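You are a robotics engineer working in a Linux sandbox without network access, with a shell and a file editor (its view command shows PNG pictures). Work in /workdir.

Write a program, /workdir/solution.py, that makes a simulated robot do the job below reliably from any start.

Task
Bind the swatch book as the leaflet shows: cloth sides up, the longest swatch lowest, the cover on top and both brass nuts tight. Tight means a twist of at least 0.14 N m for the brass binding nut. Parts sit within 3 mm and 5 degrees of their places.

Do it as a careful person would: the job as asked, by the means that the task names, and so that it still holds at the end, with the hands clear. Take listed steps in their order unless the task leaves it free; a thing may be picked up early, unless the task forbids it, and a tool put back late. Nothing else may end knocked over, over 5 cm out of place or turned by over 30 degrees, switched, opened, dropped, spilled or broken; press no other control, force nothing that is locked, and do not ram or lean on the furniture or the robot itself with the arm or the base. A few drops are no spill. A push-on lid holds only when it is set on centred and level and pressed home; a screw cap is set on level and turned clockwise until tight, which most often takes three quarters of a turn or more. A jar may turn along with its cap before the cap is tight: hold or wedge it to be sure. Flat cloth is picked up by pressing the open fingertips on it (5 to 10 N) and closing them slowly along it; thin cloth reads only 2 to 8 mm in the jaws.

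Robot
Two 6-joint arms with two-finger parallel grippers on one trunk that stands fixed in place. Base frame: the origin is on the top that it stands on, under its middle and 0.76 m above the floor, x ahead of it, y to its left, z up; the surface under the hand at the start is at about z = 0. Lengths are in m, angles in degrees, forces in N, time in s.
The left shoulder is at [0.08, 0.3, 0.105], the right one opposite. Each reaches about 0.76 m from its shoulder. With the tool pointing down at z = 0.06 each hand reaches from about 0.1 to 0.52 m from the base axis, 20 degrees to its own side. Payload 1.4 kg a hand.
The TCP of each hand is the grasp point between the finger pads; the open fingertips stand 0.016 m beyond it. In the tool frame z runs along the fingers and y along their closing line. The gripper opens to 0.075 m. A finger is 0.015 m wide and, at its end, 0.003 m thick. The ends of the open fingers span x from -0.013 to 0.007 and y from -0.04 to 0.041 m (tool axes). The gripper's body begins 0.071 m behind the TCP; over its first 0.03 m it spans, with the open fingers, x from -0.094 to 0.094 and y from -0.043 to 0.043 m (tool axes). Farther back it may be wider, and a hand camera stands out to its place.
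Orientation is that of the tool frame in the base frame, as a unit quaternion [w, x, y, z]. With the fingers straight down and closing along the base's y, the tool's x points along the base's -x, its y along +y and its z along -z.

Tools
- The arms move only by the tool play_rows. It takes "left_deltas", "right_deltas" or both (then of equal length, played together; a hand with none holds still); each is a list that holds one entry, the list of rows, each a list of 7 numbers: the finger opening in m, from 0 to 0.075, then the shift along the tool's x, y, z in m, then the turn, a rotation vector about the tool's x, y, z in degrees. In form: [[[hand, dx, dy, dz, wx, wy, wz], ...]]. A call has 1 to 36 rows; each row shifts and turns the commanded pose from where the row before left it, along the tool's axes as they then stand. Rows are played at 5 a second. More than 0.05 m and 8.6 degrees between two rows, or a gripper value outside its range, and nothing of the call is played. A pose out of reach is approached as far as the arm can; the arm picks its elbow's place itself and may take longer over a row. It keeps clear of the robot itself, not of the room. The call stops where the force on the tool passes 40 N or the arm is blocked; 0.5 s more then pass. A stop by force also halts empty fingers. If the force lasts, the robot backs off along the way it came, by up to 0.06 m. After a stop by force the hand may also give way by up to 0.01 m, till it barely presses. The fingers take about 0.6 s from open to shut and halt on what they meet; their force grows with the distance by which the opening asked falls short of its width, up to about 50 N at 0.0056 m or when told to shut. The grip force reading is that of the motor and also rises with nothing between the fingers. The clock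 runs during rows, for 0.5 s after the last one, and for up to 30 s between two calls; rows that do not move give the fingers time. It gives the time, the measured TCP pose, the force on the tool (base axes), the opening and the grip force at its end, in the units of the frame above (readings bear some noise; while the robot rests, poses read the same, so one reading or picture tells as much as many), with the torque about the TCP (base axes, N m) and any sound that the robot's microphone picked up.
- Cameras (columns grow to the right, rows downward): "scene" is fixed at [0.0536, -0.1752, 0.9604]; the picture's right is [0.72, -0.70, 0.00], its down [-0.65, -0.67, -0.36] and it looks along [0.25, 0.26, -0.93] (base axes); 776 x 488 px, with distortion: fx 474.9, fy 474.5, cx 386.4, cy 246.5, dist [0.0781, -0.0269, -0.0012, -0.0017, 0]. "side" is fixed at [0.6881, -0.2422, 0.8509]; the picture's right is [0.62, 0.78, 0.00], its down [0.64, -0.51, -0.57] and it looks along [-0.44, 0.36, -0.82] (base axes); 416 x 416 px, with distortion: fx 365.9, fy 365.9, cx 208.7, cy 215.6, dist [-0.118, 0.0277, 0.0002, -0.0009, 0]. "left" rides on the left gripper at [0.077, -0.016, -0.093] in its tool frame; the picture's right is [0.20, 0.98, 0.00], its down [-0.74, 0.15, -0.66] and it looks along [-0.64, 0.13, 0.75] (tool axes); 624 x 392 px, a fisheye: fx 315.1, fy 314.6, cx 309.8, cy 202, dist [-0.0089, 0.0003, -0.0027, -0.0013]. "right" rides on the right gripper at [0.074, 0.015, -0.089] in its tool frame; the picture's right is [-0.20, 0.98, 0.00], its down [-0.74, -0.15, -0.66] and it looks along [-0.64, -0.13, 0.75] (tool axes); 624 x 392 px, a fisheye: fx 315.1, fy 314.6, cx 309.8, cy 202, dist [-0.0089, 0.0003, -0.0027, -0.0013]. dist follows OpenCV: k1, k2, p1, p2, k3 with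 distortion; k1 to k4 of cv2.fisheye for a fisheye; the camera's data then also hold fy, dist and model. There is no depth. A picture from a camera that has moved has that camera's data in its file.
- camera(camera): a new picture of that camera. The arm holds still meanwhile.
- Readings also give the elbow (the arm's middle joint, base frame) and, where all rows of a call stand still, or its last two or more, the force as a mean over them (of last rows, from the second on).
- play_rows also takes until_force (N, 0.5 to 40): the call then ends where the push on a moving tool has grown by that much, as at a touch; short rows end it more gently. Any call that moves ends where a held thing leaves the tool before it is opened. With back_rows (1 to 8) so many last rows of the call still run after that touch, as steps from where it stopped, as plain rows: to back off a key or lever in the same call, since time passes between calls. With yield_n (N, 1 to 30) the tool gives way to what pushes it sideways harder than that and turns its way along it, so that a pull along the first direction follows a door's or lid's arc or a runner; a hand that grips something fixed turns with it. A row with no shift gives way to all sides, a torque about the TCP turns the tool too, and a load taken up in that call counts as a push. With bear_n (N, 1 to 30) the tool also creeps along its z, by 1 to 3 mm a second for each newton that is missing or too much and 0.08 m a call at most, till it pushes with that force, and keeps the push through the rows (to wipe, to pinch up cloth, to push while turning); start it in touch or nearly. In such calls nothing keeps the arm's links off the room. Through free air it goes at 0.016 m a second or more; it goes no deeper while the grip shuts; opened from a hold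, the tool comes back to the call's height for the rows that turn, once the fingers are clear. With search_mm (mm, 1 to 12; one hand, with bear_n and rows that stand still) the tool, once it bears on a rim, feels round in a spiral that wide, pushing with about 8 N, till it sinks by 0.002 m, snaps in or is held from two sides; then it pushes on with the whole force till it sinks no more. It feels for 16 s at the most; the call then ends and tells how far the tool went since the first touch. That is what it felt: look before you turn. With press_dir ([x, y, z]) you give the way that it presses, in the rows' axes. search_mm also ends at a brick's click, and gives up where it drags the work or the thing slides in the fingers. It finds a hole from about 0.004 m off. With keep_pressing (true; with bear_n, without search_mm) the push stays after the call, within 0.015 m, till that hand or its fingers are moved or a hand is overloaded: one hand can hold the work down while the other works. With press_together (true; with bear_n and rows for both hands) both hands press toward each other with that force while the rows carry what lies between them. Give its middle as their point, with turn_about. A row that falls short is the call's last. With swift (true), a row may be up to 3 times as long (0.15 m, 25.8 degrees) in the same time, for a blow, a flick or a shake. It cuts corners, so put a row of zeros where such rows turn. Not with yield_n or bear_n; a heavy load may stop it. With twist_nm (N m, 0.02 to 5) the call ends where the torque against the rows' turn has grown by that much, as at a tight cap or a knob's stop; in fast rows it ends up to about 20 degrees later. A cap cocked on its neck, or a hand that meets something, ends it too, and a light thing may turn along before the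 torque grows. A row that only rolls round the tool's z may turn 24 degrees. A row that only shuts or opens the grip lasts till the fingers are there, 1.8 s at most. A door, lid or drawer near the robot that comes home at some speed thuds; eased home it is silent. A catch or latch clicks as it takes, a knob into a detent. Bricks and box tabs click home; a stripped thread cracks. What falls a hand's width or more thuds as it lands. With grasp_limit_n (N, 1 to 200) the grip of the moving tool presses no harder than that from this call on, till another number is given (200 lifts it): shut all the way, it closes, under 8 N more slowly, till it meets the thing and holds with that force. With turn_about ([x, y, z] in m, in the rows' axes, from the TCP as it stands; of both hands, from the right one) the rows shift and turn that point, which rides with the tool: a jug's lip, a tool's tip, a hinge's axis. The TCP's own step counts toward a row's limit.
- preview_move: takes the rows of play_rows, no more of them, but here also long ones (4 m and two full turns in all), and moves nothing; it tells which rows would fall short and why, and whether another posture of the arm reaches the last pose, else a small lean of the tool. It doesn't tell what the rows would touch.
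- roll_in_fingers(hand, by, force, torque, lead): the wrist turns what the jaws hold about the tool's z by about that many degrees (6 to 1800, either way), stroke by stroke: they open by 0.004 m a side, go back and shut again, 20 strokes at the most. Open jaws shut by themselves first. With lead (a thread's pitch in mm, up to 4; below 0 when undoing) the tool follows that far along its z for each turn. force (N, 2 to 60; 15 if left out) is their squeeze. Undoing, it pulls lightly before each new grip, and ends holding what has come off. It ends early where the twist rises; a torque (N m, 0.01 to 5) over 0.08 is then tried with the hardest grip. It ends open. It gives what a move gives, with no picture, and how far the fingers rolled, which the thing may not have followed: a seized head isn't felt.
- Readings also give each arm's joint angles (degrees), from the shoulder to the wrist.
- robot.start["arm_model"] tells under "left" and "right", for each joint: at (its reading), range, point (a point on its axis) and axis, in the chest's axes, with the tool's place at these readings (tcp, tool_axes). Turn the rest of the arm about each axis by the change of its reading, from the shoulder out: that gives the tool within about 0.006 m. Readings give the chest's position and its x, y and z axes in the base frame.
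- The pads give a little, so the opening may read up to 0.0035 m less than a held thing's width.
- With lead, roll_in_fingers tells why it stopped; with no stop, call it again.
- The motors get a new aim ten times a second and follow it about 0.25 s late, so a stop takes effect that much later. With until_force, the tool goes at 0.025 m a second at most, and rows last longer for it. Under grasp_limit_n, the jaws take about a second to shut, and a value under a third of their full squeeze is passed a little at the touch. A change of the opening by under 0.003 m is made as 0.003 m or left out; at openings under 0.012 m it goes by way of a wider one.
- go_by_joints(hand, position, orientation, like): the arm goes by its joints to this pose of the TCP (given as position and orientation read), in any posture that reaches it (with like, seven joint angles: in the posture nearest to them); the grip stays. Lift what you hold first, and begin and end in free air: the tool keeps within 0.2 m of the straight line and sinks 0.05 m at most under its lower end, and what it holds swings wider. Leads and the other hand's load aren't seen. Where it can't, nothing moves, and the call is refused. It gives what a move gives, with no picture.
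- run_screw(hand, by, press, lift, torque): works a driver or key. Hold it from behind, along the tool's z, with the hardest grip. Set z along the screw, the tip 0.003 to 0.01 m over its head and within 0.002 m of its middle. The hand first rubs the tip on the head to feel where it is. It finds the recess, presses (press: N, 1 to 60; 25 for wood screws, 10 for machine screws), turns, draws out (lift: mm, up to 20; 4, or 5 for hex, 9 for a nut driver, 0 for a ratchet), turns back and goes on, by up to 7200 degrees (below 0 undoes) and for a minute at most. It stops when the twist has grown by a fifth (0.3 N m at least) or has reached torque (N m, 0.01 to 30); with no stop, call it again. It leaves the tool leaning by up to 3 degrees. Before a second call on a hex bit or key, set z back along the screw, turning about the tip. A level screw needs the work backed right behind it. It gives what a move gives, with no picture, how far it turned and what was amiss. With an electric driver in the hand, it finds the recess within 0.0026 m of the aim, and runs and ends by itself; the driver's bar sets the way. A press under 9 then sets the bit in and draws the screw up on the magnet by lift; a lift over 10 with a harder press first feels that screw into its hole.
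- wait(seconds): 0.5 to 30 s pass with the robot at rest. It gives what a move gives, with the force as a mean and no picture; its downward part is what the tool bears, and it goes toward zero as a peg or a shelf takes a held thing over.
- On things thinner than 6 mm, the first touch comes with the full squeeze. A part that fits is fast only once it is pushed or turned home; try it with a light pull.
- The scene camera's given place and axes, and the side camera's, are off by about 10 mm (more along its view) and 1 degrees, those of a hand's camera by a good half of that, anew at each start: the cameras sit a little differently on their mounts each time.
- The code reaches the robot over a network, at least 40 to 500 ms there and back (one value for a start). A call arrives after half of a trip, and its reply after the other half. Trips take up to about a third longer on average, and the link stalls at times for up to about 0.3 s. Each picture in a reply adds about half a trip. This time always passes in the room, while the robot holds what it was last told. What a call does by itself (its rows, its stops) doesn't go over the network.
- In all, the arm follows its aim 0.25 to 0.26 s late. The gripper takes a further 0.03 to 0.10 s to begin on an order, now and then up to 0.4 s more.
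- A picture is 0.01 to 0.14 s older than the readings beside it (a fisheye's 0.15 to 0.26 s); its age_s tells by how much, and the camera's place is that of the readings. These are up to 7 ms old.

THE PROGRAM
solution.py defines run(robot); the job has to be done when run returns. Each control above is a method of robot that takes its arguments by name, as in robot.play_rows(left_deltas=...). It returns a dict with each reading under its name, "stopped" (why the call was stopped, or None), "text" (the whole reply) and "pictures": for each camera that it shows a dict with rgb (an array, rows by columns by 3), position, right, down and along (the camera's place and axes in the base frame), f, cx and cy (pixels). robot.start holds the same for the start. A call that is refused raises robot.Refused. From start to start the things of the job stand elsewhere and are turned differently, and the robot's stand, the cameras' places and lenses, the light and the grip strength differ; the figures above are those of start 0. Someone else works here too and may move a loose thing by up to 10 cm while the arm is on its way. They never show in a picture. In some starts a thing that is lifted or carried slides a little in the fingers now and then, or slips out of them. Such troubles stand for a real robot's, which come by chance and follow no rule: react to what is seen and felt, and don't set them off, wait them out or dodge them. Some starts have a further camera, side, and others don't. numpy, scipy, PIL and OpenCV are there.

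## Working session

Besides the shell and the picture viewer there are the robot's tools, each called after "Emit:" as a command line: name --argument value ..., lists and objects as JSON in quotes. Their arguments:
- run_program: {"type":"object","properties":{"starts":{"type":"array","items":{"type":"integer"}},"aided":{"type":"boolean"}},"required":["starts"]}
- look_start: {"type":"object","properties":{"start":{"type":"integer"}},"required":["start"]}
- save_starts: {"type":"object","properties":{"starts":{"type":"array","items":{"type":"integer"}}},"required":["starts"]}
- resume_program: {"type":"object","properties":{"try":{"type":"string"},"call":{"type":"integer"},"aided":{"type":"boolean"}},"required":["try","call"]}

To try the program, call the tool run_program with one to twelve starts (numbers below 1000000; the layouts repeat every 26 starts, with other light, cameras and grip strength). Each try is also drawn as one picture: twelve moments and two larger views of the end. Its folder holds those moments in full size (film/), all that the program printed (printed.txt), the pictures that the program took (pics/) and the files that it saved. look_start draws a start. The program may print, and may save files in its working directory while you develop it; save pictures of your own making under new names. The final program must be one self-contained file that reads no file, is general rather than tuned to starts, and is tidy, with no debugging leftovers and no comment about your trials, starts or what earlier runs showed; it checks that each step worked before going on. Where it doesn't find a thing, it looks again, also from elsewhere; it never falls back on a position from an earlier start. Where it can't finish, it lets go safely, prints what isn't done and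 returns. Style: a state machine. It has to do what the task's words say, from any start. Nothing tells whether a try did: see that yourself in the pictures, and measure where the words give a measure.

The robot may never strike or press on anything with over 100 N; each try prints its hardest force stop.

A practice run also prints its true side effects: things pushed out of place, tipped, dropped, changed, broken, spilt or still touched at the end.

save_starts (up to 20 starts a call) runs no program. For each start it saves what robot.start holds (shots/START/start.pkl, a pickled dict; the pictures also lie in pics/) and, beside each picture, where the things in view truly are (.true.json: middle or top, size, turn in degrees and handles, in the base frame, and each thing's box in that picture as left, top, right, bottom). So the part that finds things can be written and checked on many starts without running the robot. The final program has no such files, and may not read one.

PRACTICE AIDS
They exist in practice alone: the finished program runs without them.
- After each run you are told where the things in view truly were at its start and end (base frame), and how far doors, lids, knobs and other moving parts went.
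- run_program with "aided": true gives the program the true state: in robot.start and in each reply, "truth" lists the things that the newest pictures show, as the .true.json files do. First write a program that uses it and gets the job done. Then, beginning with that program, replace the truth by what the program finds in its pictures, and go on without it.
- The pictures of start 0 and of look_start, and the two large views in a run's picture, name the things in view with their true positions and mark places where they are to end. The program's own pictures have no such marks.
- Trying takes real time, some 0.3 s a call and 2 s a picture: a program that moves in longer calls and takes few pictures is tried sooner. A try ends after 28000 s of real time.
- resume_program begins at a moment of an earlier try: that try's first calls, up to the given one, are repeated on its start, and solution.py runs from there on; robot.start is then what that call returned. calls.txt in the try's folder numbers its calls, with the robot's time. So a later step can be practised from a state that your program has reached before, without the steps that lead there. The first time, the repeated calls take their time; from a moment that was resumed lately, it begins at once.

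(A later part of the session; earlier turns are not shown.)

```bash
cd /workdir && cat src/d_arm.py
```

```text
# --------------------------------------------------------------------------------------------
# An arm: kinematics, calibration from what its camera sees, and motion
# --------------------------------------------------------------------------------------------

class Setback(Exception):
    """A step did not work as meant."""


def lifted(tool):
    """The pose at travelling height, or above."""
    return shift(z=max(0.0, TRAVEL - tool[2, 3])) @ tool


class Arm:
    JOINTS = [0, 1, 3, 4, 5, 6]
    # Calibration: joint offsets, joint sag per lever, camera mount, the jig's x, y and yaw.
    PRIOR = np.r_[np.zeros(6), 0, -0.03, -0.03, -0.15, -0.15, 0, np.zeros(9)]
    PRIOR_SPREAD = np.r_[[0.025] * 6, 1e-6, 0.05, 0.05, 0.15, 0.15, 1e-6, [0.008] * 3, [0.006] * 3, 0.02, 0.02, 0.03]
    FRICTION = 0.2 * DEG
    FOLDED = np.radians((0, -20, 95, 85, 90, 0))
    PLAY = spread(0.12 * DEG, 0.12 * DEG, 0.6 * MM, 0.4 * MM)

    def __init__(self, robot, side):
        self.robot, self.side = robot, side
        start = robot.start
        model = start["arm_model"][side]
        chest = pose(np.array(start["chest axes"]).T, start["chest position"])
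        self.home = np.radians(model["at"])[self.JOINTS]
        self.limits = np.radians(model["range"])[self.JOINTS]
        self.points = carry(chest, np.array(model["point"])[self.JOINTS])
        axes = np.array(model["axis"])[self.JOINTS] @ chest[:3, :3].T
        self.axes = axes / np.linalg.norm(axes, axis=1, keepdims=True)
        self.home_tool = chest @ pose(Rotation.from_matrix(np.array(model["tool_axes"]).T).as_matrix(), model["tcp"])
        self.parked = self.FOLDED + (60 * DEG * np.sign(self.points[0, 1] * self.axes[0, 2]), 0, 0, 0, 0, 0)
        self.take(start)
        self.command = self.read_tool
        self.trim = np.zeros(6)
        self.jaws = self.sent_jaws = WIDE_OPEN
        self.stopped = False
        self.nominal_mount = inverse(self.read_tool) @ camera_pose(start["pictures"][side])
        self.calibration = self.PRIOR.copy()
        self.sightings = []
        self.mount_fits = []
        self.first_jig = None

    # Kinematics

    def chain(self, joints):
        """The tool's pose, and each joint's twist in the base frame."""
        frame, twists = np.eye(4), np.empty((6, 6))
        for index, (point, axis, angle) in enumerate(zip(self.points, self.axes, joints - self.home)):
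            (x, y, z), (a, b, c) = frame[:3, :3] @ point + frame[:3, 3], frame[:3, :3] @ axis
            twists[:, index] = a, b, c, y * c - z * b, z * a - x * c, x * b - y * a
            rotation = cv2.Rodrigues(axis * angle)[0]
            frame = frame @ pose(rotation, point - rotation @ point)
        return frame @ self.home_tool, twists

    def levers(self, joints):
        tool, twists = self.chain(joints)
        x, y, _ = carry(tool, (-0.04, 0, -0.12))
        return twists[5] + twists[0] * y - twists[1] * x

    def true_chain(self, joints):
        return self.chain(joints + self.calibration[:6] + self.calibration[6:12] * self.levers(joints))

    def solve(self, goal, joints, chain=None):
        """Joints near the given ones that put the tool at the goal, and how far they miss it."""
        joints, scale = joints.copy(), np.repeat([0.2, 1.0], 3)
        for _ in range(25):
            tool, twists = (chain or self.true_chain)(joints)
            error = untwist(inverse(tool) @ goal) * scale
            if np.linalg.norm(error) < 2e-5:
                break
            jacobian = (adjoint(inverse(tool)) @ twists) * scale[:, None]
            step = np.linalg.solve(jacobian.T @ jacobian + 2e-5 * np.eye(6), jacobian.T @ error)
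            joints += step * min(1.0, 0.4 / (np.abs(step).max() + 1e-9))
        return joints, np.linalg.norm(error)

    def outward(self, frame):
        """The level way from the arm's base to a frame."""
        return (frame[:3, 3] - self.points[0]) * (1, 1, 0)

    def rough_posture(self, goal):
        bearing = np.arctan2(*self.outward(goal @ shift(-0.044, 0, -0.185))[1::-1])
        roll = wrapped(yaw_of(goal) - bearing - np.pi)
        return np.r_[bearing * np.sign(self.axes[0, 2]), np.radians([25, 80, 70, 90]), roll * np.sign(self.axes[5, 2])]

    def posture(self, goal):
        """The elbow-up joints for a tool pose, and the angle by which they keep off their limits."""
        joints, miss = self.solve(goal, self.rough_posture(goal))
        room = np.minimum(joints - self.limits[:, 0], self.limits[:, 1] - joints) - (0, 0, 12 * DEG, 0, 0, 0)
        return joints, room.min() if miss < 0.5 * MM else -np.inf

    def reaches(self, *goals, margin=2 * DEG):
        return (all(abs(self.rough_posture(goal)[5]) < self.limits[5, 1] + 15 * DEG for goal in goals)
                and all(self.posture(goal)[1] > margin for goal in goals))

    # Calibration

    @property
    def mount(self):
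        return self.nominal_mount @ twist(self.calibration[12:18])

    @property
    def jig(self):
        x, y, yaw = self.calibration[18:]
        return self.first_jig @ flat(x, y, 0, yaw)

    @property
    def jig_sights(self):
        return sum(sighting[-1] is None for sighting in self.sightings)

    @property
    def tool(self):
        return self.true_chain(self.joints)[0]

    def learn_mount(self, picture):
        """Find the camera's place on the hand from the fingers in its picture."""
        outline, guess = partial(finger_outline, self.opening), inverse(self.nominal_mount)
        lever = adjoint(self.nominal_mount)
        doubt = lever @ np.diag(self.PRIOR_SPREAD[12:18] ** 2) @ lever.T
        starts = [picture.best_shift(outline, shift(z=depth) @ guess, guess[:2, :3], 11 * MM, MM, picture.lens)
                  for depth in np.arange(-15, 16, 6) * MM]
        fit = max((picture.fit(outline, guess, doubt, 6, picture.lens, start) for start in starts), key=Fit.count)
        if min(fit.share("one"), fit.share("other")) < 0.6:
            return False
        self.mount_fits.append((untwist(guess @ inverse(fit.in_camera)), lever.T @ fit.information @ lever))
        self.calibrate()
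        return True

    def learn(self, picture, fit, height=None):
        """Calibrate with a sight of the jig, or of a thing that lies level at a known height."""
        noise = np.linalg.inv(fit.information + np.linalg.inv(spread(0.5, 0.5, 0.1, 0.1))) + self.PLAY
        if height is not None:
            noise += spread(0.15 * DEG, 1.0, 1.0, 0.3 * MM)
        self.sightings.append((picture.joints, self.levers(picture.joints), fit.in_camera, np.linalg.inv(noise), height))
        self.calibrate()
        picture.eye = self.true_chain(picture.joints)[0] @ self.mount

    def calibrate(self):
        for _ in range(3):
            normal = np.diag(self.PRIOR_SPREAD ** -2)
            gradient = normal @ (self.calibration - self.PRIOR)
            for value, information in self.mount_fits:
                normal[12:18, 12:18] += information
                gradient[12:18] += information @ (self.calibration[12:18] - value)
            for joints, levers, in_camera, information, height in self.sightings:
                tool, twists = self.chain(joints + self.calibration[:6] + self.calibration[6:12] * levers)
                seen = tool @ self.mount @ in_camera
                error = untwist(inverse(self.jig if height is None else levelled(seen, height)) @ seen)
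                moves = adjoint(inverse(seen)) @ twists
                jig_moves = -np.eye(6)[:, [3, 4, 2]] * (height is None)
                jacobian = np.hstack([moves, moves * levers, adjoint(inverse(in_camera)), jig_moves])
                weight = information / max(1.0, np.sqrt(error @ information @ error / 12))
                normal += jacobian.T @ weight @ jacobian
                gradient += jacobian.T @ weight @ error
            self.calibration = self.calibration - np.linalg.solve(normal, gradient)

    # Readings

    def take(self, reply):
        side = self.side
        w, x, y, z = reply[f"{side}_orientation"]
        self.read_tool = pose(Rotation.from_quat([x, y, z, w]).as_matrix(), reply[f"{side}_position"])
        rough = np.radians(reply[f"{side}_joint angles"])[self.JOINTS]
        self.joints = self.solve(self.read_tool, rough, self.chain)[0]
        self.opening = reply[f"{side}_opening"]
        self.force = np.array(reply.get(f"{side}_mean force", reply[f"{side}_wrist_force"]))
        self.reply = reply

    def picture_from(self, data):
        picture = Picture(data, self.tool @ self.mount)
        picture.joints = self.joints
        camera = inverse(self.mount)
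        bodies = [box_edges((-0.09, 0.012), (-0.07, 0.07), (-0.1, -0.066))]
        corner = FINGER_EDGES + (0, self.opening / 2, 0)
        base = np.array([[6 * MM, self.opening / 2, -0.056], corner[5] + (0, 2 * MM, -9 * MM), corner[5] + (-0.05, 0, -0.02)])
        for part in (corner[[0, 1, 2, 3, 4]], np.vstack([corner[[1, 2, 4, 5]], base])):
            bodies += [part, part * (1, -1, 1)]
        picture.clear = picture.without(*(carry(camera, body) for body in bodies))
        return picture

    def look(self):
        return self.picture_from(self.robot.camera(camera=self.side)["pictures"][self.side])

    # Motion

    def row(self, start, end):
        step = untwist(inverse(start) @ end)
        return [float(value) for value in (self.jaws, *step[3:], *np.degrees(step[:3]))]

    def play(self, poses, hold, **options):
        """Set the jaws, then lead the command through these poses (as read); tell whether it got to the last."""
        frames = [self.command] * (1 if self.jaws == self.sent_jaws else 2)
        most = 20 * DEG if options.get("swift") else 8.4 * DEG
        for goal in poses:
            last, step = frames[-1], untwist(inverse(frames[-1]) @ goal)
            count = max(1, int(np.ceil(max(np.linalg.norm(step[:3]) / most, np.linalg.norm(step[3:]) / 0.045))))
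            frames += [blend(last, goal, (index + 1) / count) for index in range(count)]
        frames += frames[-1:] * hold
        return all(self.play_rows(frames[first:first + 37], **options) for first in range(0, len(frames) - 1, 36))

    def play_rows(self, frames, **options):
        rows = [self.row(start, end) for start, end in zip(frames, frames[1:])]
        self.take(self.robot.play_rows(**{f"{self.side}_deltas": [rows]}, **options))
        lag = untwist(inverse(frames[-1]) @ self.read_tool)
        self.stopped = bool(self.reply["stopped"] or "out of reach" in self.reply["text"]
                            or np.linalg.norm(lag[3:]) > 0.025 or np.linalg.norm(lag[:3]) > 6 * DEG)
        self.command, self.sent_jaws = frames[-1], self.jaws
        if self.stopped:
            self.resync()
        return not self.stopped

    def resync(self):
        """Infer the command from where the arm rests."""
        self.command = self.chain(self.joints + self.trim)[0]

    def follow(self, path, hold=1, **options):
        """Move along a path of joints, leading each by what its friction would make it trail."""
        poses = []
        for last, joints in zip([self.joints] + path, path):
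            lead = self.trim + self.FRICTION * np.clip((joints - last) / (0.1 * DEG), -1, 1)
            poses.append(self.chain(np.clip(joints + lead, *(self.limits + (DEG, -DEG)).T))[0])
        return self.play(poses, hold, **options)

    def retrim(self, joints):
        self.trim = np.clip(self.trim + 0.4 * (joints - self.joints), -1.5 * DEG, 1.5 * DEG)

    def straight(self, *goals, step=0.02, angle=8.01 * DEG):
        """The path of joints for straight lines through true tool poses."""
        path, last = [self.joints], self.tool
        for goal in goals:
            way = untwist(inverse(last) @ goal)
            count = max(1, int(np.ceil(max(np.linalg.norm(way[:3]) / angle, np.linalg.norm(way[3:]) / step))))
            for index in range(count):
                path.append(self.solve(blend(last, goal, (index + 1) / count), path[-1])[0])
            last = goal
        return path[1:]

    def curve(self, first, final):
        """The path of joints round the arm's base, with the tool's height changing evenly."""
        start, goal = self.true_chain(first)[0], self.true_chain(final)[0]
        steps = max(np.abs(final - first).max() / (6.5 * DEG), np.linalg.norm((goal - start)[:3, 3]) / 0.028) + 1
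        path = []
        for share in np.linspace(0, 1, int(steps) + 2)[1:]:
            share -= 0.3 * np.sin(2 * np.pi * share) / (2 * np.pi)
            joints = first + share * (final - first)
            frame = self.true_chain(joints)[0]
            frame[0, 3] = min(frame[0, 3], max(start[0, 3], goal[0, 3], LEAFLET_FOOT - 0.08))
            frame[2, 3] = max(frame[2, 3], start[2, 3] + share * (goal[2, 3] - start[2, 3]))
            path.append(self.solve(frame, joints)[0])
        return path

    def route(self, *postures):
        """The path of joints through free air to these postures; a low hand rises first, a parked one turns in."""
        path = [self.joints]
        if self.tool[2, 3] < TRAVEL - 0.015:
            path += self.straight(lifted(self.tool))
        for posture in (self.FOLDED,) * self.is_parked + postures:
            path += self.curve(path[-1], posture)
        return path[1:]

    def sketch(self, *postures, short_rows=0):
        """The route to these postures as rows for a preview: up to nine long ones, then the short last ones."""
        path = self.route(*postures)
        split = max(0, len(path) - short_rows)
        path = path[:split][::-(split // 9 + 1)][::-1] + path[split:]
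        poses = [self.chain(joints + self.trim)[0] for joints in path]
        return [self.row(start, end) for start, end in zip([self.command] + poses, poses)]

    def travel(self, path, hold):
        if not self.follow(path, hold):
            raise Setback(f"the {self.side} arm was stopped: {self.reply['stopped'] or 'it fell short'}")

    def glide(self, *goals, step=0.02, hold=1):
        self.travel(self.straight(*goals, step=step), hold)

    def swing(self, *postures):
        self.travel(self.route(*postures), 2)
        self.retrim(postures[-1])

    def swing_to(self, goal):
        self.swing(self.posture(goal)[0])

    def rise(self, step=8 * MM):
        """Lift the hand to its travelling height; aslant, toward open ground, if the robot itself is in the way."""
        try:
            self.glide(lifted(self.tool), step=step)
        except Setback:
            if "would meet" not in self.reply["text"]:
                raise
            self.glide(shift(*0.03 * unit((0.25, 0, 0) - self.outward(self.tool))) @ lifted(self.tool), step=step)

    @property
    def is_parked(self):
        return bool(np.abs(self.joints - self.parked).max() < 5 * DEG)

    def park(self):
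        if not self.is_parked:
            self.swing(self.FOLDED, self.parked)

    def miss(self, goal):
        return np.linalg.norm(untwist(inverse(self.tool) @ goal) * (0.03, 0.03, 0.03, 1, 1, 0.5))

    def settle(self, goal, tolerance=0.6 * MM, tries=4):
        """Nudge the tool, in free air, until it rests on the goal."""
        for _ in range(tries):
            if self.miss(goal) < tolerance:
                break
            self.glide(goal)
            self.retrim(self.solve(goal, self.joints)[0])

    def set_jaws(self, opening, **options):
        self.jaws, self.sent_jaws = opening, None
        self.play([], 0, **options)

    def let_go(self, opening):
        strained = self.stopped
        self.set_jaws(opening)
        if strained:
            self.resync()
```

```bash
cd /workdir && cat src/e_parts.py
```

```text
# --------------------------------------------------------------------------------------------
# The parts, and how the hand takes them. A grip is the tool's pose in the part's frame.
# --------------------------------------------------------------------------------------------

def stack_top(layers):
    return BACK_TOP + layers * THICKNESS


def pinch(x, depth, yaw, pitch):
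    """The grip that has the fingertips this deep below the part's top face."""
    return flat(x, 0, -depth, yaw) @ DOWNWARD @ turn(y=pitch) @ shift(z=-FINGERTIP)


def fingertip_height(tool):
    return carry(tool, FINGER_EDGES[:2])[:, 2].min()


class Room:
    """A map of how far each place on the bench is from the nearest of some points."""
    CELL = 3 * MM

    def __init__(self, points):
        self.map = np.ones([int((high - low) / self.CELL) for low, high in BENCH], np.uint8)
        self.map[self.cells(points)] = 0
        self.map = cv2.distanceTransform(self.map, cv2.DIST_L2, 5) * self.CELL

    def cells(self, points):
        return tuple(np.clip((points[..., axis] - low) / self.CELL, 0, self.map.shape[axis] - 1).astype(int)
                     for axis, (low, _) in enumerate(BENCH))

    def around(self, points):
        return self.map[self.cells(points)].min(-1)


class Plate:
    """A swatch or the cover; `layer` counts up from the book's back."""
    width, height, gap, squeeze, size_doubt = WIDTH, THICKNESS, WIDE_OPEN, 25, 0.002
    levels, level_doubt = (THICKNESS, REST_TOP + THICKNESS), 4.5 * MM
    posts, bores, sink = (0, 1), HOLES, 3.2 * MM
    find = staticmethod(find_plates)

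    def __init__(self, layer):
        self.length = LENGTHS[layer]
        self.name = "the cover" if self.length == LENGTHS[-1] else f"the swatch of {self.length / MM:.0f} mm"
        self.middle = SPINE + self.length / 2
        self.seat = shift(z=stack_top(layer + 1))
        self.outline = partial(plate_outline, self.length)
        self.body = box_edges((SPINE, SPINE + self.length), (-WIDTH / 2, WIDTH / 2), (-THICKNESS, 0))
        self.footprint = patch((SPINE, SPINE + self.length), WIDTH / 2 + 12 * MM)

    def grips(self, frame, room):
        """Across the plate, from either end, with their costs: the best reach between the rest's rails."""
        deep = min(THICKNESS + 3 * MM, (frame @ shift(self.middle))[2, 3] + 0.5 * MM)
        for offset, pitch, yaw in product((0, -0.03, 0.03, -0.05, 0.05), (0, -8, 8, -15, 15, -21, 21), (0, np.pi)):
            if abs(offset) < self.length / 2 - 0.012:
                depth = THICKNESS if abs(offset) == 0.03 else deep
                for roll in (0, -6, 6) if depth > THICKNESS + 2 * MM else (0,):
                    grip = turn(x=roll * DEG) @ pinch(self.middle + offset, depth, yaw, pitch * DEG)
                    yield frame, grip, abs(pitch) + 18 * bool(offset) - 20 * abs(offset) + 100 * bool(roll)

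    def shows(self, fit):
        edges = "near", "far", "spine", "end"
        return fit.share("near", "far") > 0.7 and fit.share(*edges) > 0.7 and fit.count(*edges) > 35


class Nut:
    """A binding nut, for the post with this index."""
    length, width, height, gap, squeeze, size_doubt = 0.0, 2 * NUT_RADIUS, NUT_HEIGHT, 40 * MM, 200, 0.025
    turning_gap, light_squeeze, ample_twist, least_twist = 35 * MM, 15, 0.22, 0.16
    levels, level_doubt = (NUT_HEIGHT,), 9 * MM
    middle, depth, bores, sink = 0.0, 10.5 * MM, (0.0,), 2.4 * MM
    find, outline = staticmethod(find_nuts), staticmethod(nut_outline)
    body = np.vstack([arc((0, 0, z), NUT_RADIUS, 16)[:, :3] for z in (-NUT_HEIGHT, 0)])
    footprint, turning_grip = patch((-NUT_RADIUS, NUT_RADIUS), NUT_RADIUS), pinch(0, depth, 0, 0)

    def __init__(self, post):
        self.name = ("the first nut", "the second nut")[post]
        self.posts = (post,)
        self.seat = shift(HOLES[post], 0, stack_top(len(LENGTHS)) + NUT_HEIGHT)

    def grips(self, frame, room):
        """From all sides, with their costs: the best keep the fingers off other things."""
        fingers = np.array(list(product((-8 * MM, 4 * MM, 16 * MM), (-25 * MM, 25 * MM), [0])))
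        for yaw in np.arange(0, 360, 15) * DEG:
            turned = flat(*frame[:3, 3], yaw)
            cramped = max(0.0, 15 * MM - room.around(carry(turned, fingers)))
            for pitch in (0, -10, 10, -20, 20, -30, 30):
                yield turned, pinch(0, self.depth, 0, pitch * DEG), abs(pitch) + 4 * cramped / MM + 3 * abs(np.cos(yaw))

    def stroke(self, arm, frame):
        """The yaws through which this arm can turn the nut with upright fingers."""
        yaws = sweep(arm, frame, inverse(self.turning_grip))
        if len(yaws) < 4:
            raise Setback("the arm cannot turn it")
        return yaws

    def shows(self, fit):
        return fit.share("rim") > 0.5 and fit.share("rim", "bore") > 0.55 and fit.count() > 35


def view_of(arm, part, frame, grip):
    """The tool's pose, drawn back from a grip and kept off the arm's base, at which its camera sees the whole part."""
    back = np.sign(grip[0, 0]) * max(0.0, part.length / 2 - 0.04)
    off_middle = (grip @ shift(z=FINGERTIP))[0, 3] - part.middle
    view = frame @ shift(back - off_middle) @ grip @ shift(z=-0.07)
    outward = arm.outward(view)
    return shift(*outward * max(0.0, 0.14 / np.linalg.norm(outward) - 1)) @ view


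def overreach(arm, tool):
    """How far hand and wrist stand out past the leaflet, which leans back, and what stands upright to its right."""
    x, y, z = np.vstack([carry(tool, HAND), carry(tool, WRIST) + WRIST_BULGE * unit(arm.outward(tool))]).T
    past, beside = x - LEAFLET_FOOT, arm.jig[1, 3] - LEAFLET_SIDE - y
    return max(0.0, *(past - LEAFLET_LEAN * z), *np.minimum(past, beside))


def stretch(arm, tool):
    """How far a pose lies beyond the arm's easy reach."""
    return max(0.0, np.linalg.norm(arm.outward(tool)) - 0.45)


def centred(held):
    """The hold as it is once the fingers have squared the part up and pushed it to their middle."""
    across = held[:3, 1] * np.sign(held[1, 1])
    squared = PADS @ turn(*np.cross(across, (0, 1, 0))) @ inverse(PADS) @ held
    return shift(y=-squared[1, 3]) @ squared


def upright(held, most):
    """The hold as it would be if the part had swung no farther than this between the pads."""
    swing = np.arctan2(-held[0, 2], -held[2, 2])
    return PADS @ turn(y=np.clip(swing, -most, most) - swing) @ inverse(PADS) @ held


def sweep(arm, axis, held):
    """The yaws, clockwise, through which this arm can turn a nut on an axis without letting go."""
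    middle = np.arctan2(*arm.outward(axis)[1::-1])
    yaws = middle + np.arange(104, -105, -8) * DEG
    good = np.r_[0, [arm.reaches(flat(*axis[:3, 3], yaw) @ inverse(held)) for yaw in yaws], 0]
    first, last = max(np.flatnonzero(np.diff(good)).reshape(-1, 2), key=np.ptp, default=(0, 0))
    return yaws[first:last]


@dataclass
class Plan:
    """How to take a part: directly to its posts, or else to a stopover on the bench, for another grip."""
    arm: Arm
    frame: np.ndarray
    grip: np.ndarray
    direct: bool = True

    @property
    def tool(self):
        return self.frame @ self.grip

    def is_like(self, other):
        return (self.arm is other.arm and apart(self.frame, other.frame) < 0.045
                and angle_between(self.tool, other.tool) < 35 * DEG)
```

```bash
cd /workdir && sed -n 1,330p src/f_binder.py
```

```text
# --------------------------------------------------------------------------------------------
# The job, as a state machine: each state does one step, checks it and returns the next state
# --------------------------------------------------------------------------------------------

VIEWPOINTS = [(side, np.radians(joints)) for side, joints in (
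    ("left", (68, 8, 67, 85, 90, -25)), ("left", (55, -10, 85, 85, 90, -40)), ("left", (20, -20, 95, 85, 90, -70)),
    ("left", (-12, -20, 95, 85, 90, -100)), ("left", (-40, -15, 90, 85, 90, -110)), ("left", (-5, -20, 95, 85, 90, -10)),
    ("left", (15, -20, 95, 85, 90, 90)), ("right", (-55, -10, 85, 85, 90, 40)), ("right", (-25, -20, 95, 85, 90, -90)),
    ("right", (-10, -20, 95, 85, 90, 80)))]
VIEWPOINT_CHANGE = np.radians((-8, 5, -5, 0, 0, 7))
NUDGES = np.array([(0, 0), (0, 0), (-2.5, 0), (2.5, 0), (0, -2.5), (0, 2.5)]) * MM
WIGGLE = np.vstack([arc((0, 0, -5.5 * MM), 2.5 * MM, 10)[:, :3], (0, 0, -6.5 * MM)])
MOST_SETBACKS, MOST_STEPS = 8, 150


class Binder:
    def __init__(self, robot):
        self.robot = robot
        self.arms = {side: Arm(robot, side) for side in ("left", "right")}
        self.arm = self.arms["left"]
        self.todo = [Plate(layer) for layer in range(len(LENGTHS))] + [Nut(post) for post in (0, 1)]
        self.done = []
        self.spots, self.rests, self.failed = [], [], []
        self.back = np.eye(4)
        self.plan = self.held = self.first_held = self.nut = None
        self.surveys = self.steps = self.setbacks = self.presses = self.turns = self.twists = 0
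        self.at_book = False

    def run(self):
        state = self.prepare
        while self.todo and self.setbacks <= MOST_SETBACKS and self.steps <= MOST_STEPS:
            self.steps += 1
            try:
                state = state()
            except (Setback, self.robot.Refused) as trouble:
                print(f"Setback with {self.part.name}: {trouble}")
                self.setbacks += 1
                self.failed += [self.plan] if self.plan else []
                state = self.recover
        self.finish()

    @property
    def part(self):
        return self.todo[0]

    @property
    def layers(self):
        return min(len(self.done), len(LENGTHS))

    def book(self, arm=None):
        return (arm or self.arm).jig @ self.back

    # Looking

    def other(self, arm):
        return next(other for other in self.arms.values() if other is not arm)

    def use(self, arm):
        """Make this the working arm, with the other one out of the way."""
        self.other(arm).park()
        self.arm = arm

    def pictures_all_round(self):
        change = VIEWPOINT_CHANGE * (0, 1, -1)[self.surveys % 3]
        self.surveys += 1
        for side, joints in VIEWPOINTS:
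            self.use(self.arms[side])
            self.arm.swing(joints + change)
            yield self.arm.look()
        self.arm.park()
        for camera in {"scene", "side"} & set(self.robot.start["pictures"]):
            yield Picture(self.robot.camera(camera=camera)["pictures"][camera])

    def is_bound(self, spot, eye):
        """Whether a sight is that of the book itself."""
        if spot.length == 0:
            places = [self.book() @ part.seat for part in self.done[len(LENGTHS):]]
        elif abs(np.sin(yaw_of(spot.frame) - yaw_of(self.book()))) < 0.2:
            places = [self.book() @ shift(x, 0, stack_top(self.layers)) for x in np.arange(-0.03, 0.13, 0.01)]
        else:
            places = []
        ray = (spot.frame - eye)[:3, 3] / spot.distance
        return any(np.linalg.norm(np.cross(ray, (place - eye)[:3, 3])) < 8 * MM + 0.025 * spot.distance
                   and (spot.distance > 0.28 or spot.frame[2, 3] < place[2, 3] + 20 * MM) for place in places)

    def notice(self, picture, finders, height=0.012):
        """Note the loose parts in a picture; nearer sights overrule farther ones."""
        seen = []
        for spot in (spot for find in finders for spot in find(picture, height)):
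            if spot.frame[0, 3] > LEAFLET_FOOT + 0.035 or self.is_bound(spot, picture.eye):
                continue
            same = [old for old in self.spots if (old.length == 0) == (spot.length == 0)
                    and apart(old.frame, spot.frame) < 0.015 + 0.04 * max(old.distance, spot.distance)]
            if not any(old in seen or (np.isnan(old.length), old.distance) < (np.isnan(spot.length), spot.distance)
                       for old in same):
                self.spots = [old for old in self.spots if old not in same] + [spot]
                seen.append(spot)
        return seen

    def forget(self, frame):
        self.spots = [spot for spot in self.spots
                      if apart(spot.frame, frame) > 0.03 or spot.mismatch(self.part) == np.inf]

    def see_book(self, picture, parts):
        """Calibrate on the jig, and measure the posts: the book's back has some play in it."""
        arm, camera = self.arm, inverse(picture.eye)
        hiding = [] if self.held is None else [carry(inverse(arm.mount) @ self.held, self.part.body)]
        bound = [carry(camera @ self.book() @ part.seat, part.body) for part in parts]
        fit = picture.fit(jig_outline, camera @ arm.jig, spread(DEG, DEG, 4 * MM, 3 * MM), 6, picture.without(*hiding, *bound))
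        if fit.share() > 0.65 and fit.count() > 30:
            arm.learn(picture, fit)
        layers = min(len(parts), len(LENGTHS))
        if layers == len(LENGTHS):
            cover = parts[layers - 1]
            fit = picture.fit(cover.outline, inverse(picture.eye) @ self.book() @ cover.seat,
                              spread(DEG, DEG, 2 * MM, 2 * MM), 4, picture.without(*hiding, *bound[layers:]))
            if cover.shows(fit):
                arm.learn(picture, fit, cover.seat[2, 3])
        if len(parts) - layers == len(HOLES):
            return
        outline = partial(posts_outline, stack_top(layers), range(len(parts) - layers, len(HOLES)))
        mask = picture.without(*hiding)
        guess = inverse(picture.eye) @ self.book()
        start = picture.best_shift(outline, guess, np.eye(3)[:2], 4 * MM, 0.5 * MM, mask)
        doubt = spread(0.1 * DEG, DEG, 2 * MM, 0.2 * MM)
        fit = picture.best_fit(outline, guess, doubt, 3, (guess, start), mask)
        if fit.share() > 0.65 and fit.count() > 14:
            seen = inverse(arm.jig) @ picture.eye @ fit.in_camera @ shift(z=POST_TOP)
            self.back = levelled(seen, 0)

    def measure_held(self, picture):
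        """Measure how the part lies in the fingers, for it may have slid or swung; tell whether it shows."""
        arm, part = self.arm, self.part
        mask = picture.clear if isinstance(part, Plate) else picture.lens
        guess, pads = inverse(arm.mount) @ self.held, inverse(self.held) @ PADS
        lever = adjoint(pads)
        doubt = lever @ np.diag(np.square([1.5 * DEG, 20 * DEG, 1.5 * DEG, 15 * MM, 1.5 * MM, 15 * MM])) @ lever.T
        starts = [guess] + [picture.best_shift(part.outline, guess @ pads @ turn(y=swing * DEG) @ inverse(pads),
                                               pads[:3, [0, 2]].T, 12 * MM, MM, mask) for swing in (0, -7, 7, -15, 15, -25, 25)]
        fit = picture.best_fit(part.outline, guess, doubt, 4, starts, mask)
        if part.shows(fit):
            expected = inverse(arm.mount) @ self.first_held
            slide = np.linalg.norm((fit.in_camera - expected)[:3, 3])
            mostly_down = spread(1, 1, 0.5 * MM + 0.1 * slide, 0.5 * MM + slide)
            self.held = arm.mount @ fit.drawn_to(expected, mostly_down, part.size_doubt)
        return part.shows(fit)

    def see_held(self):
        picture = self.arm.look()
        if not (self.is_holding() and self.measure_held(picture)):
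            raise Setback("it is not in the fingers as it should be")
        return picture

    def see_nut(self, height_doubt):
        """Measure the nut on its post; tell whether it is there."""
        picture, part = self.arm.look(), self.part
        to_go = max(0.0, THREAD_TURNS - self.turns) * THREAD_PITCH
        expected = inverse(picture.eye) @ self.book() @ part.seat @ shift(z=to_go)
        starts = [expected @ shift(z=height) for height in np.arange(-4, 9, 2) * MM]
        fit = max((picture.fit(part.outline, start, spread(DEG, 0.1 * DEG, 2 * MM, 2 * MM), 5, picture.lens) for start in starts),
                  key=lambda fit: fit.score)
        nut = picture.eye @ fit.drawn_to(expected, spread(1, 1, 1.2 * MM, height_doubt), part.size_doubt)
        self.nut = levelled(nut, nut[2, 3])
        return part.shows(fit) and apart(nut, self.book() @ part.seat) < 5 * MM

    def is_holding(self):
        return self.arm.jaws == 0 and abs(self.arm.opening - self.part.width) < 5 * MM

    # Planning

    def room(self, apart_from=None):
        """The room between what is known to stand on the bench, save the part at this frame."""
        points = [carry(self.arm.jig @ shift(JIG_MIDDLE), patch((-0.125, 0.125), 0.043)), *self.rests,
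                  patch((-0.06, 0.06), 0.06), patch((LEAFLET_FOOT + 0.01, LEAFLET_FOOT + 0.02), 0.6)]
        points += [arm.points[0] + patch((-0.06, 0.04), 0.1) for arm in self.arms.values()]
        points += [spot.footprint() for spot in self.spots
                   if apart_from is None or apart(spot.frame, apart_from) > 10 * MM]
        return Room(np.vstack(points))

    def is_clear(self, arm, *goals):
        """Whether the robot itself, with the other arm parked, lets the hand go to these poses and a little beyond."""
        other, outward = self.other(arm), arm.outward(goals[-1])
        beyond = shift(*4 * MM * unit(outward) * np.sign(np.linalg.norm(outward) - 0.25))
        away = [] if other.is_parked else other.sketch(other.FOLDED, other.parked)
        there = arm.sketch(*(arm.posture(beyond @ goal)[0] for goal in goals), short_rows=18)
        rows = {f"{other.side}_deltas": [away + [[other.jaws] + [0] * 6] * len(there)],
                f"{arm.side}_deltas": [[[arm.jaws] + [0] * 6] * len(away) + there]}
        return "would meet" not in self.robot.preview_move(**rows)["text"]

    def entry(self, arm, held, margin):
        """Where the part is when it just touches the tips of its posts; None if the arm cannot work there."""
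        part = self.part
        seat = self.book(arm) @ part.seat
        if not arm.jig_sights or tilt_of(held @ DOWNWARD) > 26 * DEG or abs(inverse(held)[0, 3] - part.middle) > 22 * MM:
            return None
        if isinstance(part, Nut) and len(sweep(arm, seat, inverse(part.turning_grip))) < 20:
            return None
        for yaw in sweep(arm, seat, held)[:-8] if isinstance(part, Nut) else [yaw_of(seat)]:
            entry = flat(*seat[:2, 3], POST_TOP + part.height, yaw)
            stations = levelled(entry, seat[2, 3]), shift(z=0.03) @ entry
            if arm.reaches(*(station @ inverse(held) for station in stations), margin=margin):
                return entry
        return None

    def plans(self, frame, room, kept=None):
        """All ways to take the part from this place, the best first. A cost of 1 is a degree of lean."""
        plans = []
        for (turned, grip, cost), arm in product(self.part.grips(frame, room), self.arms.values()):
            plan = Plan(arm, turned, grip)
            cost += 2.5 * overreach(arm, plan.tool) / MM + 0.25 * stretch(arm, plan.tool) / MM
            cost += 3 * (arm is not self.arm) + 30 * (kept is not None and not plan.is_like(kept))
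            cost += 55 * max(0, sum(map(plan.is_like, self.failed)) - 1)
            plans += [(cost + 0.25 * stretch(arm, arm.jig @ self.part.seat @ grip) / MM, plan),
                      (cost + 50, replace(plan, direct=False))]
        return [plan for _, plan in sorted(plans, key=itemgetter(0))]

    def works(self, plan):
        arm, tool = plan.arm, plan.tool
        stations = view_of(arm, self.part, plan.frame, plan.grip), shift(z=0.035) @ tool, tool, shift(z=0.075) @ tool
        return (arm.reaches(*stations) and not (plan.direct and self.entry(arm, inverse(plan.grip), 4 * DEG) is None)
                and self.is_clear(arm, *stations))

    def free_places(self, room):
        """Where the part could lie on the bench, first with much room, near the jig and in line with it."""
        part, jig, places = self.part, self.arm.jig, []
        middles = np.array(list(product(np.arange(0.12, 0.47, 0.015), np.arange(-0.1, 0.4, 0.02), [0])))
        for yaw in np.arange(-165, 181, 15) * DEG:
            turned = flat(0, 0, part.height, yaw_of(jig) + yaw) @ shift(-part.middle)
            rooms = np.minimum(room.around(middles[:, None] + carry(turned, part.footprint)), 35 * MM)
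            costs = 0.05 * np.linalg.norm(middles - jig[:3, 3], axis=1) + 0.005 * abs(yaw) - rooms
            places += [(costs[index], shift(*middles[index]) @ turned) for index in np.flatnonzero(rooms > 10 * MM)]
        return [place for _, place in sorted(places, key=itemgetter(0))]

    def stopovers(self, arm, held, handy):
        """The free places where this arm can set the part down; from handy ones the next grip can bind it."""
        room = self.room()
        for place in self.free_places(room):
            stations = shift(z=0.08) @ place @ inverse(held), place @ inverse(held)
            if not overreach(arm, stations[1]) and arm.reaches(*stations):
                onward = [plan for plan in self.plans(place, room) if plan.direct][:20]
                if (not handy or any(map(self.works, onward))) and self.is_clear(arm, *stations):
                    yield place

    def plan_for(self, frame, kept=None):
        """The best plan that works; at a pinch, one that only gets the part to another place."""
        detours = []
        for plan in self.plans(frame, self.room(frame), kept):
            if (plan.direct or not any(map(plan.is_like, detours))) and self.works(plan):
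                if plan.direct or next(self.stopovers(plan.arm, inverse(plan.grip), True), None) is not None:
                    return plan
                detours.append(plan)
        if not detours:
            self.forget(frame)
            raise Setback("no arm can take it from where it lies")
        return detours[0]

    # States: getting ready

    def prepare(self):
        for arm in self.arms.values():
            if not arm.learn_mount(arm.picture_from(self.robot.start["pictures"][arm.side])):
                arm.swing(arm.FOLDED)
                arm.learn_mount(arm.look())
        return self.locate_jig

    def locate_jig(self):
        left, right = self.arms.values()
        for picture in chain([Picture(self.robot.start["pictures"]["scene"])], self.pictures_all_round()):
            if fit := find_jig(picture):
                self.calibrate_on_jig(left, levelled(picture.eye @ fit.in_camera, 0))
                if left.jig_sights:
                    self.calibrate_on_jig(right, left.jig)
                    return self.survey
        raise Setback("the jig is not to be seen")

    def calibrate_on_jig(self, arm, guess):
        """Look at the jig from three sides."""
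        self.use(arm)
        if not arm.jig_sights:
            arm.first_jig = guess
        for yaw in (0, 35, -35, 180, 145, 215):
            middle = arm.jig @ flat(JIG_MIDDLE, 0, 0, yaw * DEG) @ DOWNWARD
            views = [lifted(middle @ turn(y=pitch * DEG) @ shift(0.08, 0, -0.11)) for pitch in (0, -12, -24, 12)]
            if arm.jig_sights < 3 and (views := list(filter(arm.reaches, views))):
                arm.swing_to(views[0])
                picture = arm.look()
                if fit := find_jig(picture):
                    arm.learn(picture, fit)

    def survey(self):
        """Look all round: at first for the whole kit, later only for the part that is missing."""
        if self.setbacks > MOST_SETBACKS / 2:
            self.spots = []
        from_scratch = not self.spots
        for picture in self.pictures_all_round():
            self.notice(picture, (find_plates, find_nuts))
            found = any(spot.mismatch(self.part) < 6 * MM for spot in self.spots)
            if found and (not from_scratch or sum(np.isfinite(spot.length) for spot in self.spots) >= len(self.todo)):
                break
        if all(spot.mismatch(self.part) == np.inf for spot in self.spots):
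            raise Setback("it is not to be seen")
        return self.choose

    # States: fetching a part

    def choose(self):
        spot = min(self.spots, key=lambda spot: spot.mismatch(self.part) + 0.01 * spot.distance, default=None)
        if spot is None or spot.mismatch(self.part) == np.inf:
            return self.survey
        self.plan = self.plan_for(spot.frame if spot.distance < 0.28 else levelled(spot.frame, self.part.levels[-1]))
        return self.approach

    def approach(self):
        """Look at the part from close by: it may be another one, or have been moved."""
        part, plan, arm = self.part, self.plan, self.plan.arm
        self.use(arm)
        arm.jaws = part.gap
        arm.swing_to(view_of(arm, part, plan.frame, plan.grip))
        picture = arm.look()
        self.forget(plan.frame)
        seen = self.notice(picture, [part.find], max(0.012, plan.frame[2, 3] - 0.004))
        spot = min((spot for spot in seen if spot.mismatch(part) < 6 * MM), key=lambda spot: apart(spot.frame, plan.frame), default=None)
        if spot is None:
            raise Setback("it is not where it was seen")
        if apart(spot.frame, plan.frame) > 0.04:
            return self.choose
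        spot.frame = self.measure(picture, spot.frame, ROUGHLY)
        self.plan = self.plan_for(spot.frame, plan)
        return self.grasp if self.plan.is_like(plan) else self.approach
```

```bash
cd /workdir && sed -n 330,620p src/f_binder.py
```

```text
    def measure(self, picture, frame, doubt):
        """The part's pose from a near picture; one that lies level also calibrates the arm."""
        part, guess = self.part, inverse(picture.eye) @ frame
        starts = guess, picture.best_shift(part.outline, guess, np.eye(3)[:2], 8 * MM, MM)
        fit = picture.best_fit(part.outline, guess, doubt, 5, starts)
        if not part.shows(fit):
            raise Setback("it is no longer under the hand")
        frame = picture.eye @ fit.in_camera
        level = min(part.levels, key=lambda level: abs(level - frame[2, 3]))
        if self.arm.jig_sights and abs(level - frame[2, 3]) < part.level_doubt and tilt_of(frame) < 7 * DEG:
            if isinstance(part, Plate):
                self.arm.learn(picture, fit, level)
            expected = inverse(picture.eye) @ levelled(frame, level)
            frame = picture.eye @ fit.drawn_to(expected, spread(1, 1, 1, MM), part.size_doubt)
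            if abs(level - frame[2, 3]) < 3 * MM and (isinstance(part, Nut) or tilt_of(frame) < 3 * DEG):
                frame = levelled(frame, (level + frame[2, 3]) / 2)
        return frame

    def grasp(self):
        arm, part, plan = self.arm, self.part, self.plan
        above, close = (arm.posture(shift(z=height) @ plan.tool)[0] for height in (0.035, 0.018))
        arm.travel(arm.curve(arm.joints, above) + [close], 2)
        frame = self.measure(arm.look(), plan.frame, spread(DEG, DEG, 4 * MM, 2 * MM))
        arm.glide(shift(z=0.012) @ frame @ plan.grip, frame @ plan.grip, step=4 * MM)
        self.forget(frame)
        arm.set_jaws(0.0, grasp_limit_n=part.squeeze)
        if not self.is_holding():
            raise Setback("the fingers did not close on it")
        self.held = self.first_held = centred(inverse(arm.tool) @ frame)
        if isinstance(part, Plate) and frame[2, 3] > REST_TOP:
            self.rests.append(carry(frame @ shift(part.middle), patch((-0.04, 0.04), 0.042)))
        arm.glide(shift(z=0.01) @ arm.tool, lifted(arm.tool), step=0.015)
        return self.line_up if plan.direct else self.set_down

    def set_down(self):
        """Put the part on a free place of the bench, or else back where it lay, to be taken anew."""
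        arm, part = self.arm, self.part
        self.at_book = False
        self.measure_held(arm.look())
        held = upright(self.held, 22 * DEG)
        place = next(chain(self.stopovers(arm, held, True), self.stopovers(arm, held, False), [self.plan.frame]))
        arm.swing_to(shift(z=0.075) @ place @ inverse(held))
        self.measure_held(arm.look())
        self.lower_and_let_go(place, place[2, 3] - part.height)
        arm.rise(0.02)
        self.notice(arm.look(), [part.find])
        if all(spot.mismatch(part) > 6 * MM or apart(spot.frame, place) > 0.03 for spot in self.spots):
            self.spots.append(Spot(part.length, place, 0.2))
        return self.choose

    def lower_and_let_go(self, place, floor):
        """Lower the part onto its place, or as near as the fingertips allow above this height."""
        arm = self.arm
        tool = place @ inverse(upright(self.held, 26 * DEG))
        tool = shift(z=max(0.0, floor - fingertip_height(tool))) @ tool
        arm.glide(blend(tool, arm.tool, 0.25), step=6 * MM, hold=0)
        arm.glide(tool, step=3 * MM)
        arm.set_jaws(self.part.width + 12 * MM)
        self.held = None

    # States: binding it

    def line_up(self):
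        """Carry the part to beside its posts, where the camera sees past it, and measure both."""
        arm, part = self.arm, self.part
        picture = self.see_held()
        entry = self.over_posts((0, 0)) @ self.held
        mask = picture.without(carry(inverse(arm.mount) @ self.held, part.body))
        posts = np.array([(HOLES[post] + x, y, z) for post in part.posts for x, y in ((-5 * MM, 0), (5 * MM, 0), (0, -5 * MM), (0, 5 * MM))
                          for z in (POST_TOP - 10 * MM, POST_TOP)])

        def worth(offset):
            eye = beside(offset) @ arm.mount
            in_view = picture.sample(mask, picture.project(carry(inverse(eye) @ self.book(), posts)), cv2.INTER_NEAREST)
            slant = apart(eye, entry) / (eye[2, 3] - POST_TOP)
            return in_view.mean() - 3 * np.hypot(*offset) - 0.2 * slant

        def beside(offset):
            return entry @ shift(*offset, 14 * MM) @ inverse(self.held)

        offsets = sorted(product(np.arange(-0.06, 0.031, 0.015), np.arange(-0.06, 0.061, 0.01)), key=worth, reverse=True)
        view = next((view for view in map(beside, offsets) if arm.reaches(view, shift(z=0.015) @ view)), beside((0, 0)))
        arm.swing_to(shift(z=0.015) @ view)
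        self.at_book = True
        arm.glide(view, step=8 * MM, hold=2)
        self.see_book(self.see_held(), self.done)
        return self.thread

    def over_posts(self, nudge):
        """The tool's pose at which the part, nudged sideways, just touches the tips of its posts."""
        entry = self.entry(self.arm, self.held, 1.5 * DEG)
        if entry is None:
            raise Setback("it has slid too far in the fingers")
        return entry @ shift(*nudge) @ inverse(self.held)

    def is_threaded(self):
        self.see_held()
        bores = carry(self.arm.tool @ self.held, [(x, 0, -self.part.height) for x in self.part.bores])
        return bores[:, 2].max() < POST_TOP - self.part.sink

    def thread(self):
        """Lower the part over the tips of its posts, wiggling it if need be, until they have entered it."""
        arm = self.arm
        for nudge in NUDGES:
            tool = self.over_posts(nudge)
            arm.glide(shift(z=10 * MM) @ tool, shift(z=4 * MM) @ tool, step=8 * MM)
            self.see_book(self.see_held(), self.done)
            tool = self.over_posts(nudge)
            arm.settle(shift(z=3 * MM) @ tool)
            for points in ([WIGGLE[-1]], WIGGLE):
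                arm.glide(*(shift(*point) @ tool for point in points), step=1.7 * MM, hold=2)
                if self.is_threaded():
                    return self.lay_down if isinstance(self.part, Plate) else self.start_nut
            arm.glide(shift(z=12 * MM) @ arm.tool, step=4 * MM)
        raise Setback("it does not go onto the posts")

    def lay_down(self):
        self.lower_and_let_go(self.book() @ self.part.seat, stack_top(self.layers) + 0.5 * MM)
        return self.inspect

    def view_book(self, grip):
        """Draw the open hand back from the book and take a picture of the part's place."""
        arm, part = self.arm, self.part
        arm.jaws = part.gap
        view = view_of(arm, part, self.book() @ part.seat, grip)
        arm.glide(shift(z=max(0.0, view[2, 3] - arm.tool[2, 3])) @ arm.tool, view, hold=2)
        return arm.look()

    def lies_flat(self, picture):
        """Whether the plate shows at its place, with its cloth ending where it should; pressing adds to the evidence."""
        part, guess = self.part, inverse(picture.eye) @ self.book() @ self.part.seat
        starts = [guess] + [picture.best_shift(part.outline, guess @ turn(z=yaw * DEG), np.eye(3)[:2], 1.5 * MM, 0.5 * MM)
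                            for yaw in (0, -1.5, 1.5)]
        fit = picture.best_fit(part.outline, guess, spread(0.3 * DEG, 1.2 * DEG, 0.8 * MM, 0.4 * MM), 3, starts)
        error = inverse(guess) @ fit.in_camera
        rise = np.abs(carry(error, part.body) - part.body)[:, 2].max()
        length = Face(picture, fit.in_camera, (-45, 165), (-26, 27)).cloth_end(19, 24) - SPINE
        return (np.hypot(*error[:2, 3]) < 3 * MM and rise < 2.5 * MM and fit.share("near", "far") > 0.4
                and abs(length - part.length) < (2.6 + 0.7 * self.presses) * MM
                and fit.share("hole 0", "hole 1") > 0.35 - 0.1 * self.presses)

    def inspect(self):
        part = self.part
        picture = self.view_book(self.plan.grip)
        self.see_book(picture, self.done + [part])
        if self.lies_flat(picture):
            return self.tick_off()
        loose = self.notice(picture, [find_plates], stack_top(self.layers) + 5 * MM)
        if self.presses >= 2 or any(spot.mismatch(part) < 6 * MM for spot in loose):
            self.at_book = False
            raise Setback("it is not in its place")
        return self.press

    def press(self):
        """Push a plate that hangs on the posts down, with a fingertip on either side of them."""
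        arm = self.arm
        self.presses += 1
        tool = self.book() @ self.part.seat @ shift(-self.part.middle, 0, 0) @ self.plan.grip
        tool = shift(z=self.part.seat[2, 3] + MM - fingertip_height(tool)) @ tool
        arm.jaws = 32 * MM
        arm.glide(shift(z=POST_TOP - self.part.seat[2, 3] + 15 * MM) @ tool)
        arm.follow(arm.straight(tool, step=4 * MM), until_force=12)
        arm.glide(shift(z=POST_TOP - self.part.seat[2, 3] + 15 * MM) @ tool)
        return self.inspect

    def tick_off(self):
        self.done.append(self.todo.pop(0))
        self.steps = self.setbacks = self.presses = self.turns = self.twists = 0
        self.at_book, self.plan, self.failed = False, None, []
        return self.choose

    # States: screwing a nut on

    def turn_nut(self, step, **options):
        """Shut the fingers on the nut and turn it clockwise as far as the wrist goes."""
        arm, held = self.arm, inverse(self.arm.tool) @ self.nut
        held[1, 3] = 0
        yaws = sweep(arm, self.nut, held)
        room = wrapped(yaw_of(self.nut) - yaws.mean()) + np.ptp(yaws) / 2 if len(yaws) else 0
        if room < 20 * DEG:
            raise Setback("the arm cannot turn it")
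        angles = np.linspace(0, room, int(np.ceil(room / step)) + 1)[1:]
        tools = [self.nut @ flat(0, 0, -0.5 * MM - THREAD_PITCH * angle / (2 * np.pi), -angle) @ inverse(held) for angle in angles]
        arm.jaws, roll = 0.0, arm.joints[-1]
        arm.follow(arm.straight(*tools, angle=step + DEG), 1, **options)
        self.turns += abs(arm.joints[-1] - roll) / (2 * np.pi)
        self.nut = arm.tool @ held
        if not self.is_holding():
            raise Setback("the fingers did not close on it")

    def start_nut(self):
        nut, self.held, self.turns = self.arm.tool @ self.held, None, 0
        self.nut = levelled(nut, nut[2, 3])
        self.turn_nut(8 * DEG, grasp_limit_n=30)
        return self.wind_back

    def wind_back(self):
        """Let go of the nut and turn the wrist back round it."""
        arm, part = self.arm, self.part
        if arm.stopped:
            arm.let_go(part.turning_gap)
        nut = levelled(self.nut, max(self.nut[2, 3], part.seat[2, 3]))
        grip, yaws = part.turning_grip, part.stroke(arm, nut)
        first = yaws.mean() + wrapped(yaw_of(arm.tool @ inverse(grip)) - yaws.mean())
        steps = np.linspace(first, yaws[0], int(abs(yaws[0] - first) / (18 * DEG)) + 2)
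        path = arm.straight(*(flat(*nut[:3, 3], yaw) @ grip for yaw in steps), angle=19 * DEG)
        arm.jaws = part.turning_gap
        if not arm.follow(path, 2, swift=True):
            raise Setback("the open fingers were stopped beside it")
        arm.retrim(path[-1])
        if not self.see_nut(1.2 * MM):
            raise Setback("it is not on its post")
        self.nut = flat(*self.nut[:3, 3], yaw_of(arm.tool @ inverse(grip)))
        return self.run_down if self.turns < THREAD_TURNS - 1 else self.tighten

    def run_down(self):
        """A quick stroke, with a grip so light that it slips rather than forces the thread."""
        self.turn_nut(16 * DEG, grasp_limit_n=self.part.light_squeeze, swift=True)
        return self.wind_back

    def tighten(self):
        """Slow strokes with a firm grip, until two in a row have ended because the twist rose enough."""
        arm, part = self.arm, self.part
        if self.turns > 2.5 * THREAD_TURNS:
            self.turns = THREAD_TURNS - 2
            raise Setback("it does not get tight")
        twist_nm = part.ample_twist if self.turns < 1.6 * THREAD_TURNS else part.least_twist
        self.turn_nut(6 * DEG, grasp_limit_n=part.squeeze, twist_nm=twist_nm)
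        self.twists = self.twists + 1 if "torque" in (arm.reply["stopped"] or "") else 0
        return self.check_nut if self.twists >= 2 else self.wind_back

    def check_nut(self):
        """A tight nut must also be down on the cover."""
        arm, part = self.arm, self.part
        arm.let_go(part.turning_gap)
        if not self.see_nut(10 * MM) or self.nut[2, 3] > part.seat[2, 3] + 3.5 * MM:
            raise Setback("it is stiff, but not down on the cover")
        arm.rise()
        return self.tick_off()

    def revisit_nut(self):
        """Look whether the nut has stayed on its post, and if so bring the fingers round it again."""
        arm, part = self.arm, self.part
        grip, yaws = part.turning_grip, part.stroke(arm, self.book() @ part.seat)
        arm.jaws = part.turning_gap
        arm.swing_to(shift(z=0.04) @ flat(*(self.book() @ part.seat)[:3, 3], yaws[0]) @ grip)
        if not self.see_nut(10 * MM):
            self.at_book = False
            return self.recover
        tool = flat(*self.nut[:3, 3], yaws[0]) @ grip
        arm.glide(shift(z=0.015) @ tool, tool, step=5 * MM)
        return self.wind_back

    # States: ending

    def recover(self):
        """Get the hand free, and find out where the part is now."""
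        arm = self.arm
        if self.held is not None and self.is_holding():
            arm.rise()
            return self.set_down
        self.held = None
        arm.let_go(self.part.gap)
        arm.rise()
        if self.arms["right"].first_jig is None:
            return self.locate_jig
        if self.at_book:
            return self.inspect if isinstance(self.part, Plate) else self.revisit_nut
        self.notice(arm.look(), [self.part.find])
        return self.choose

    def finish(self):
        """Put down what the hand still holds, get both hands clear, and tell how far the job is."""
        arm, steps = self.arm, []
        if self.todo:
            steps += [arm.rise, self.set_down] if self.held is not None and self.is_holding() else []
            steps += [partial(arm.let_go, self.part.gap), arm.rise]
        for step in steps + [arm.park, self.other(arm).park]:
            try:
                step()
            except (Setback, self.robot.Refused) as trouble:
                print(f"While clearing the hands: {trouble}")
        print("Not done: " + ", ".join(part.name for part in self.todo) if self.todo else "The book is bound.")


def run(robot):
    Binder(robot).run()
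```

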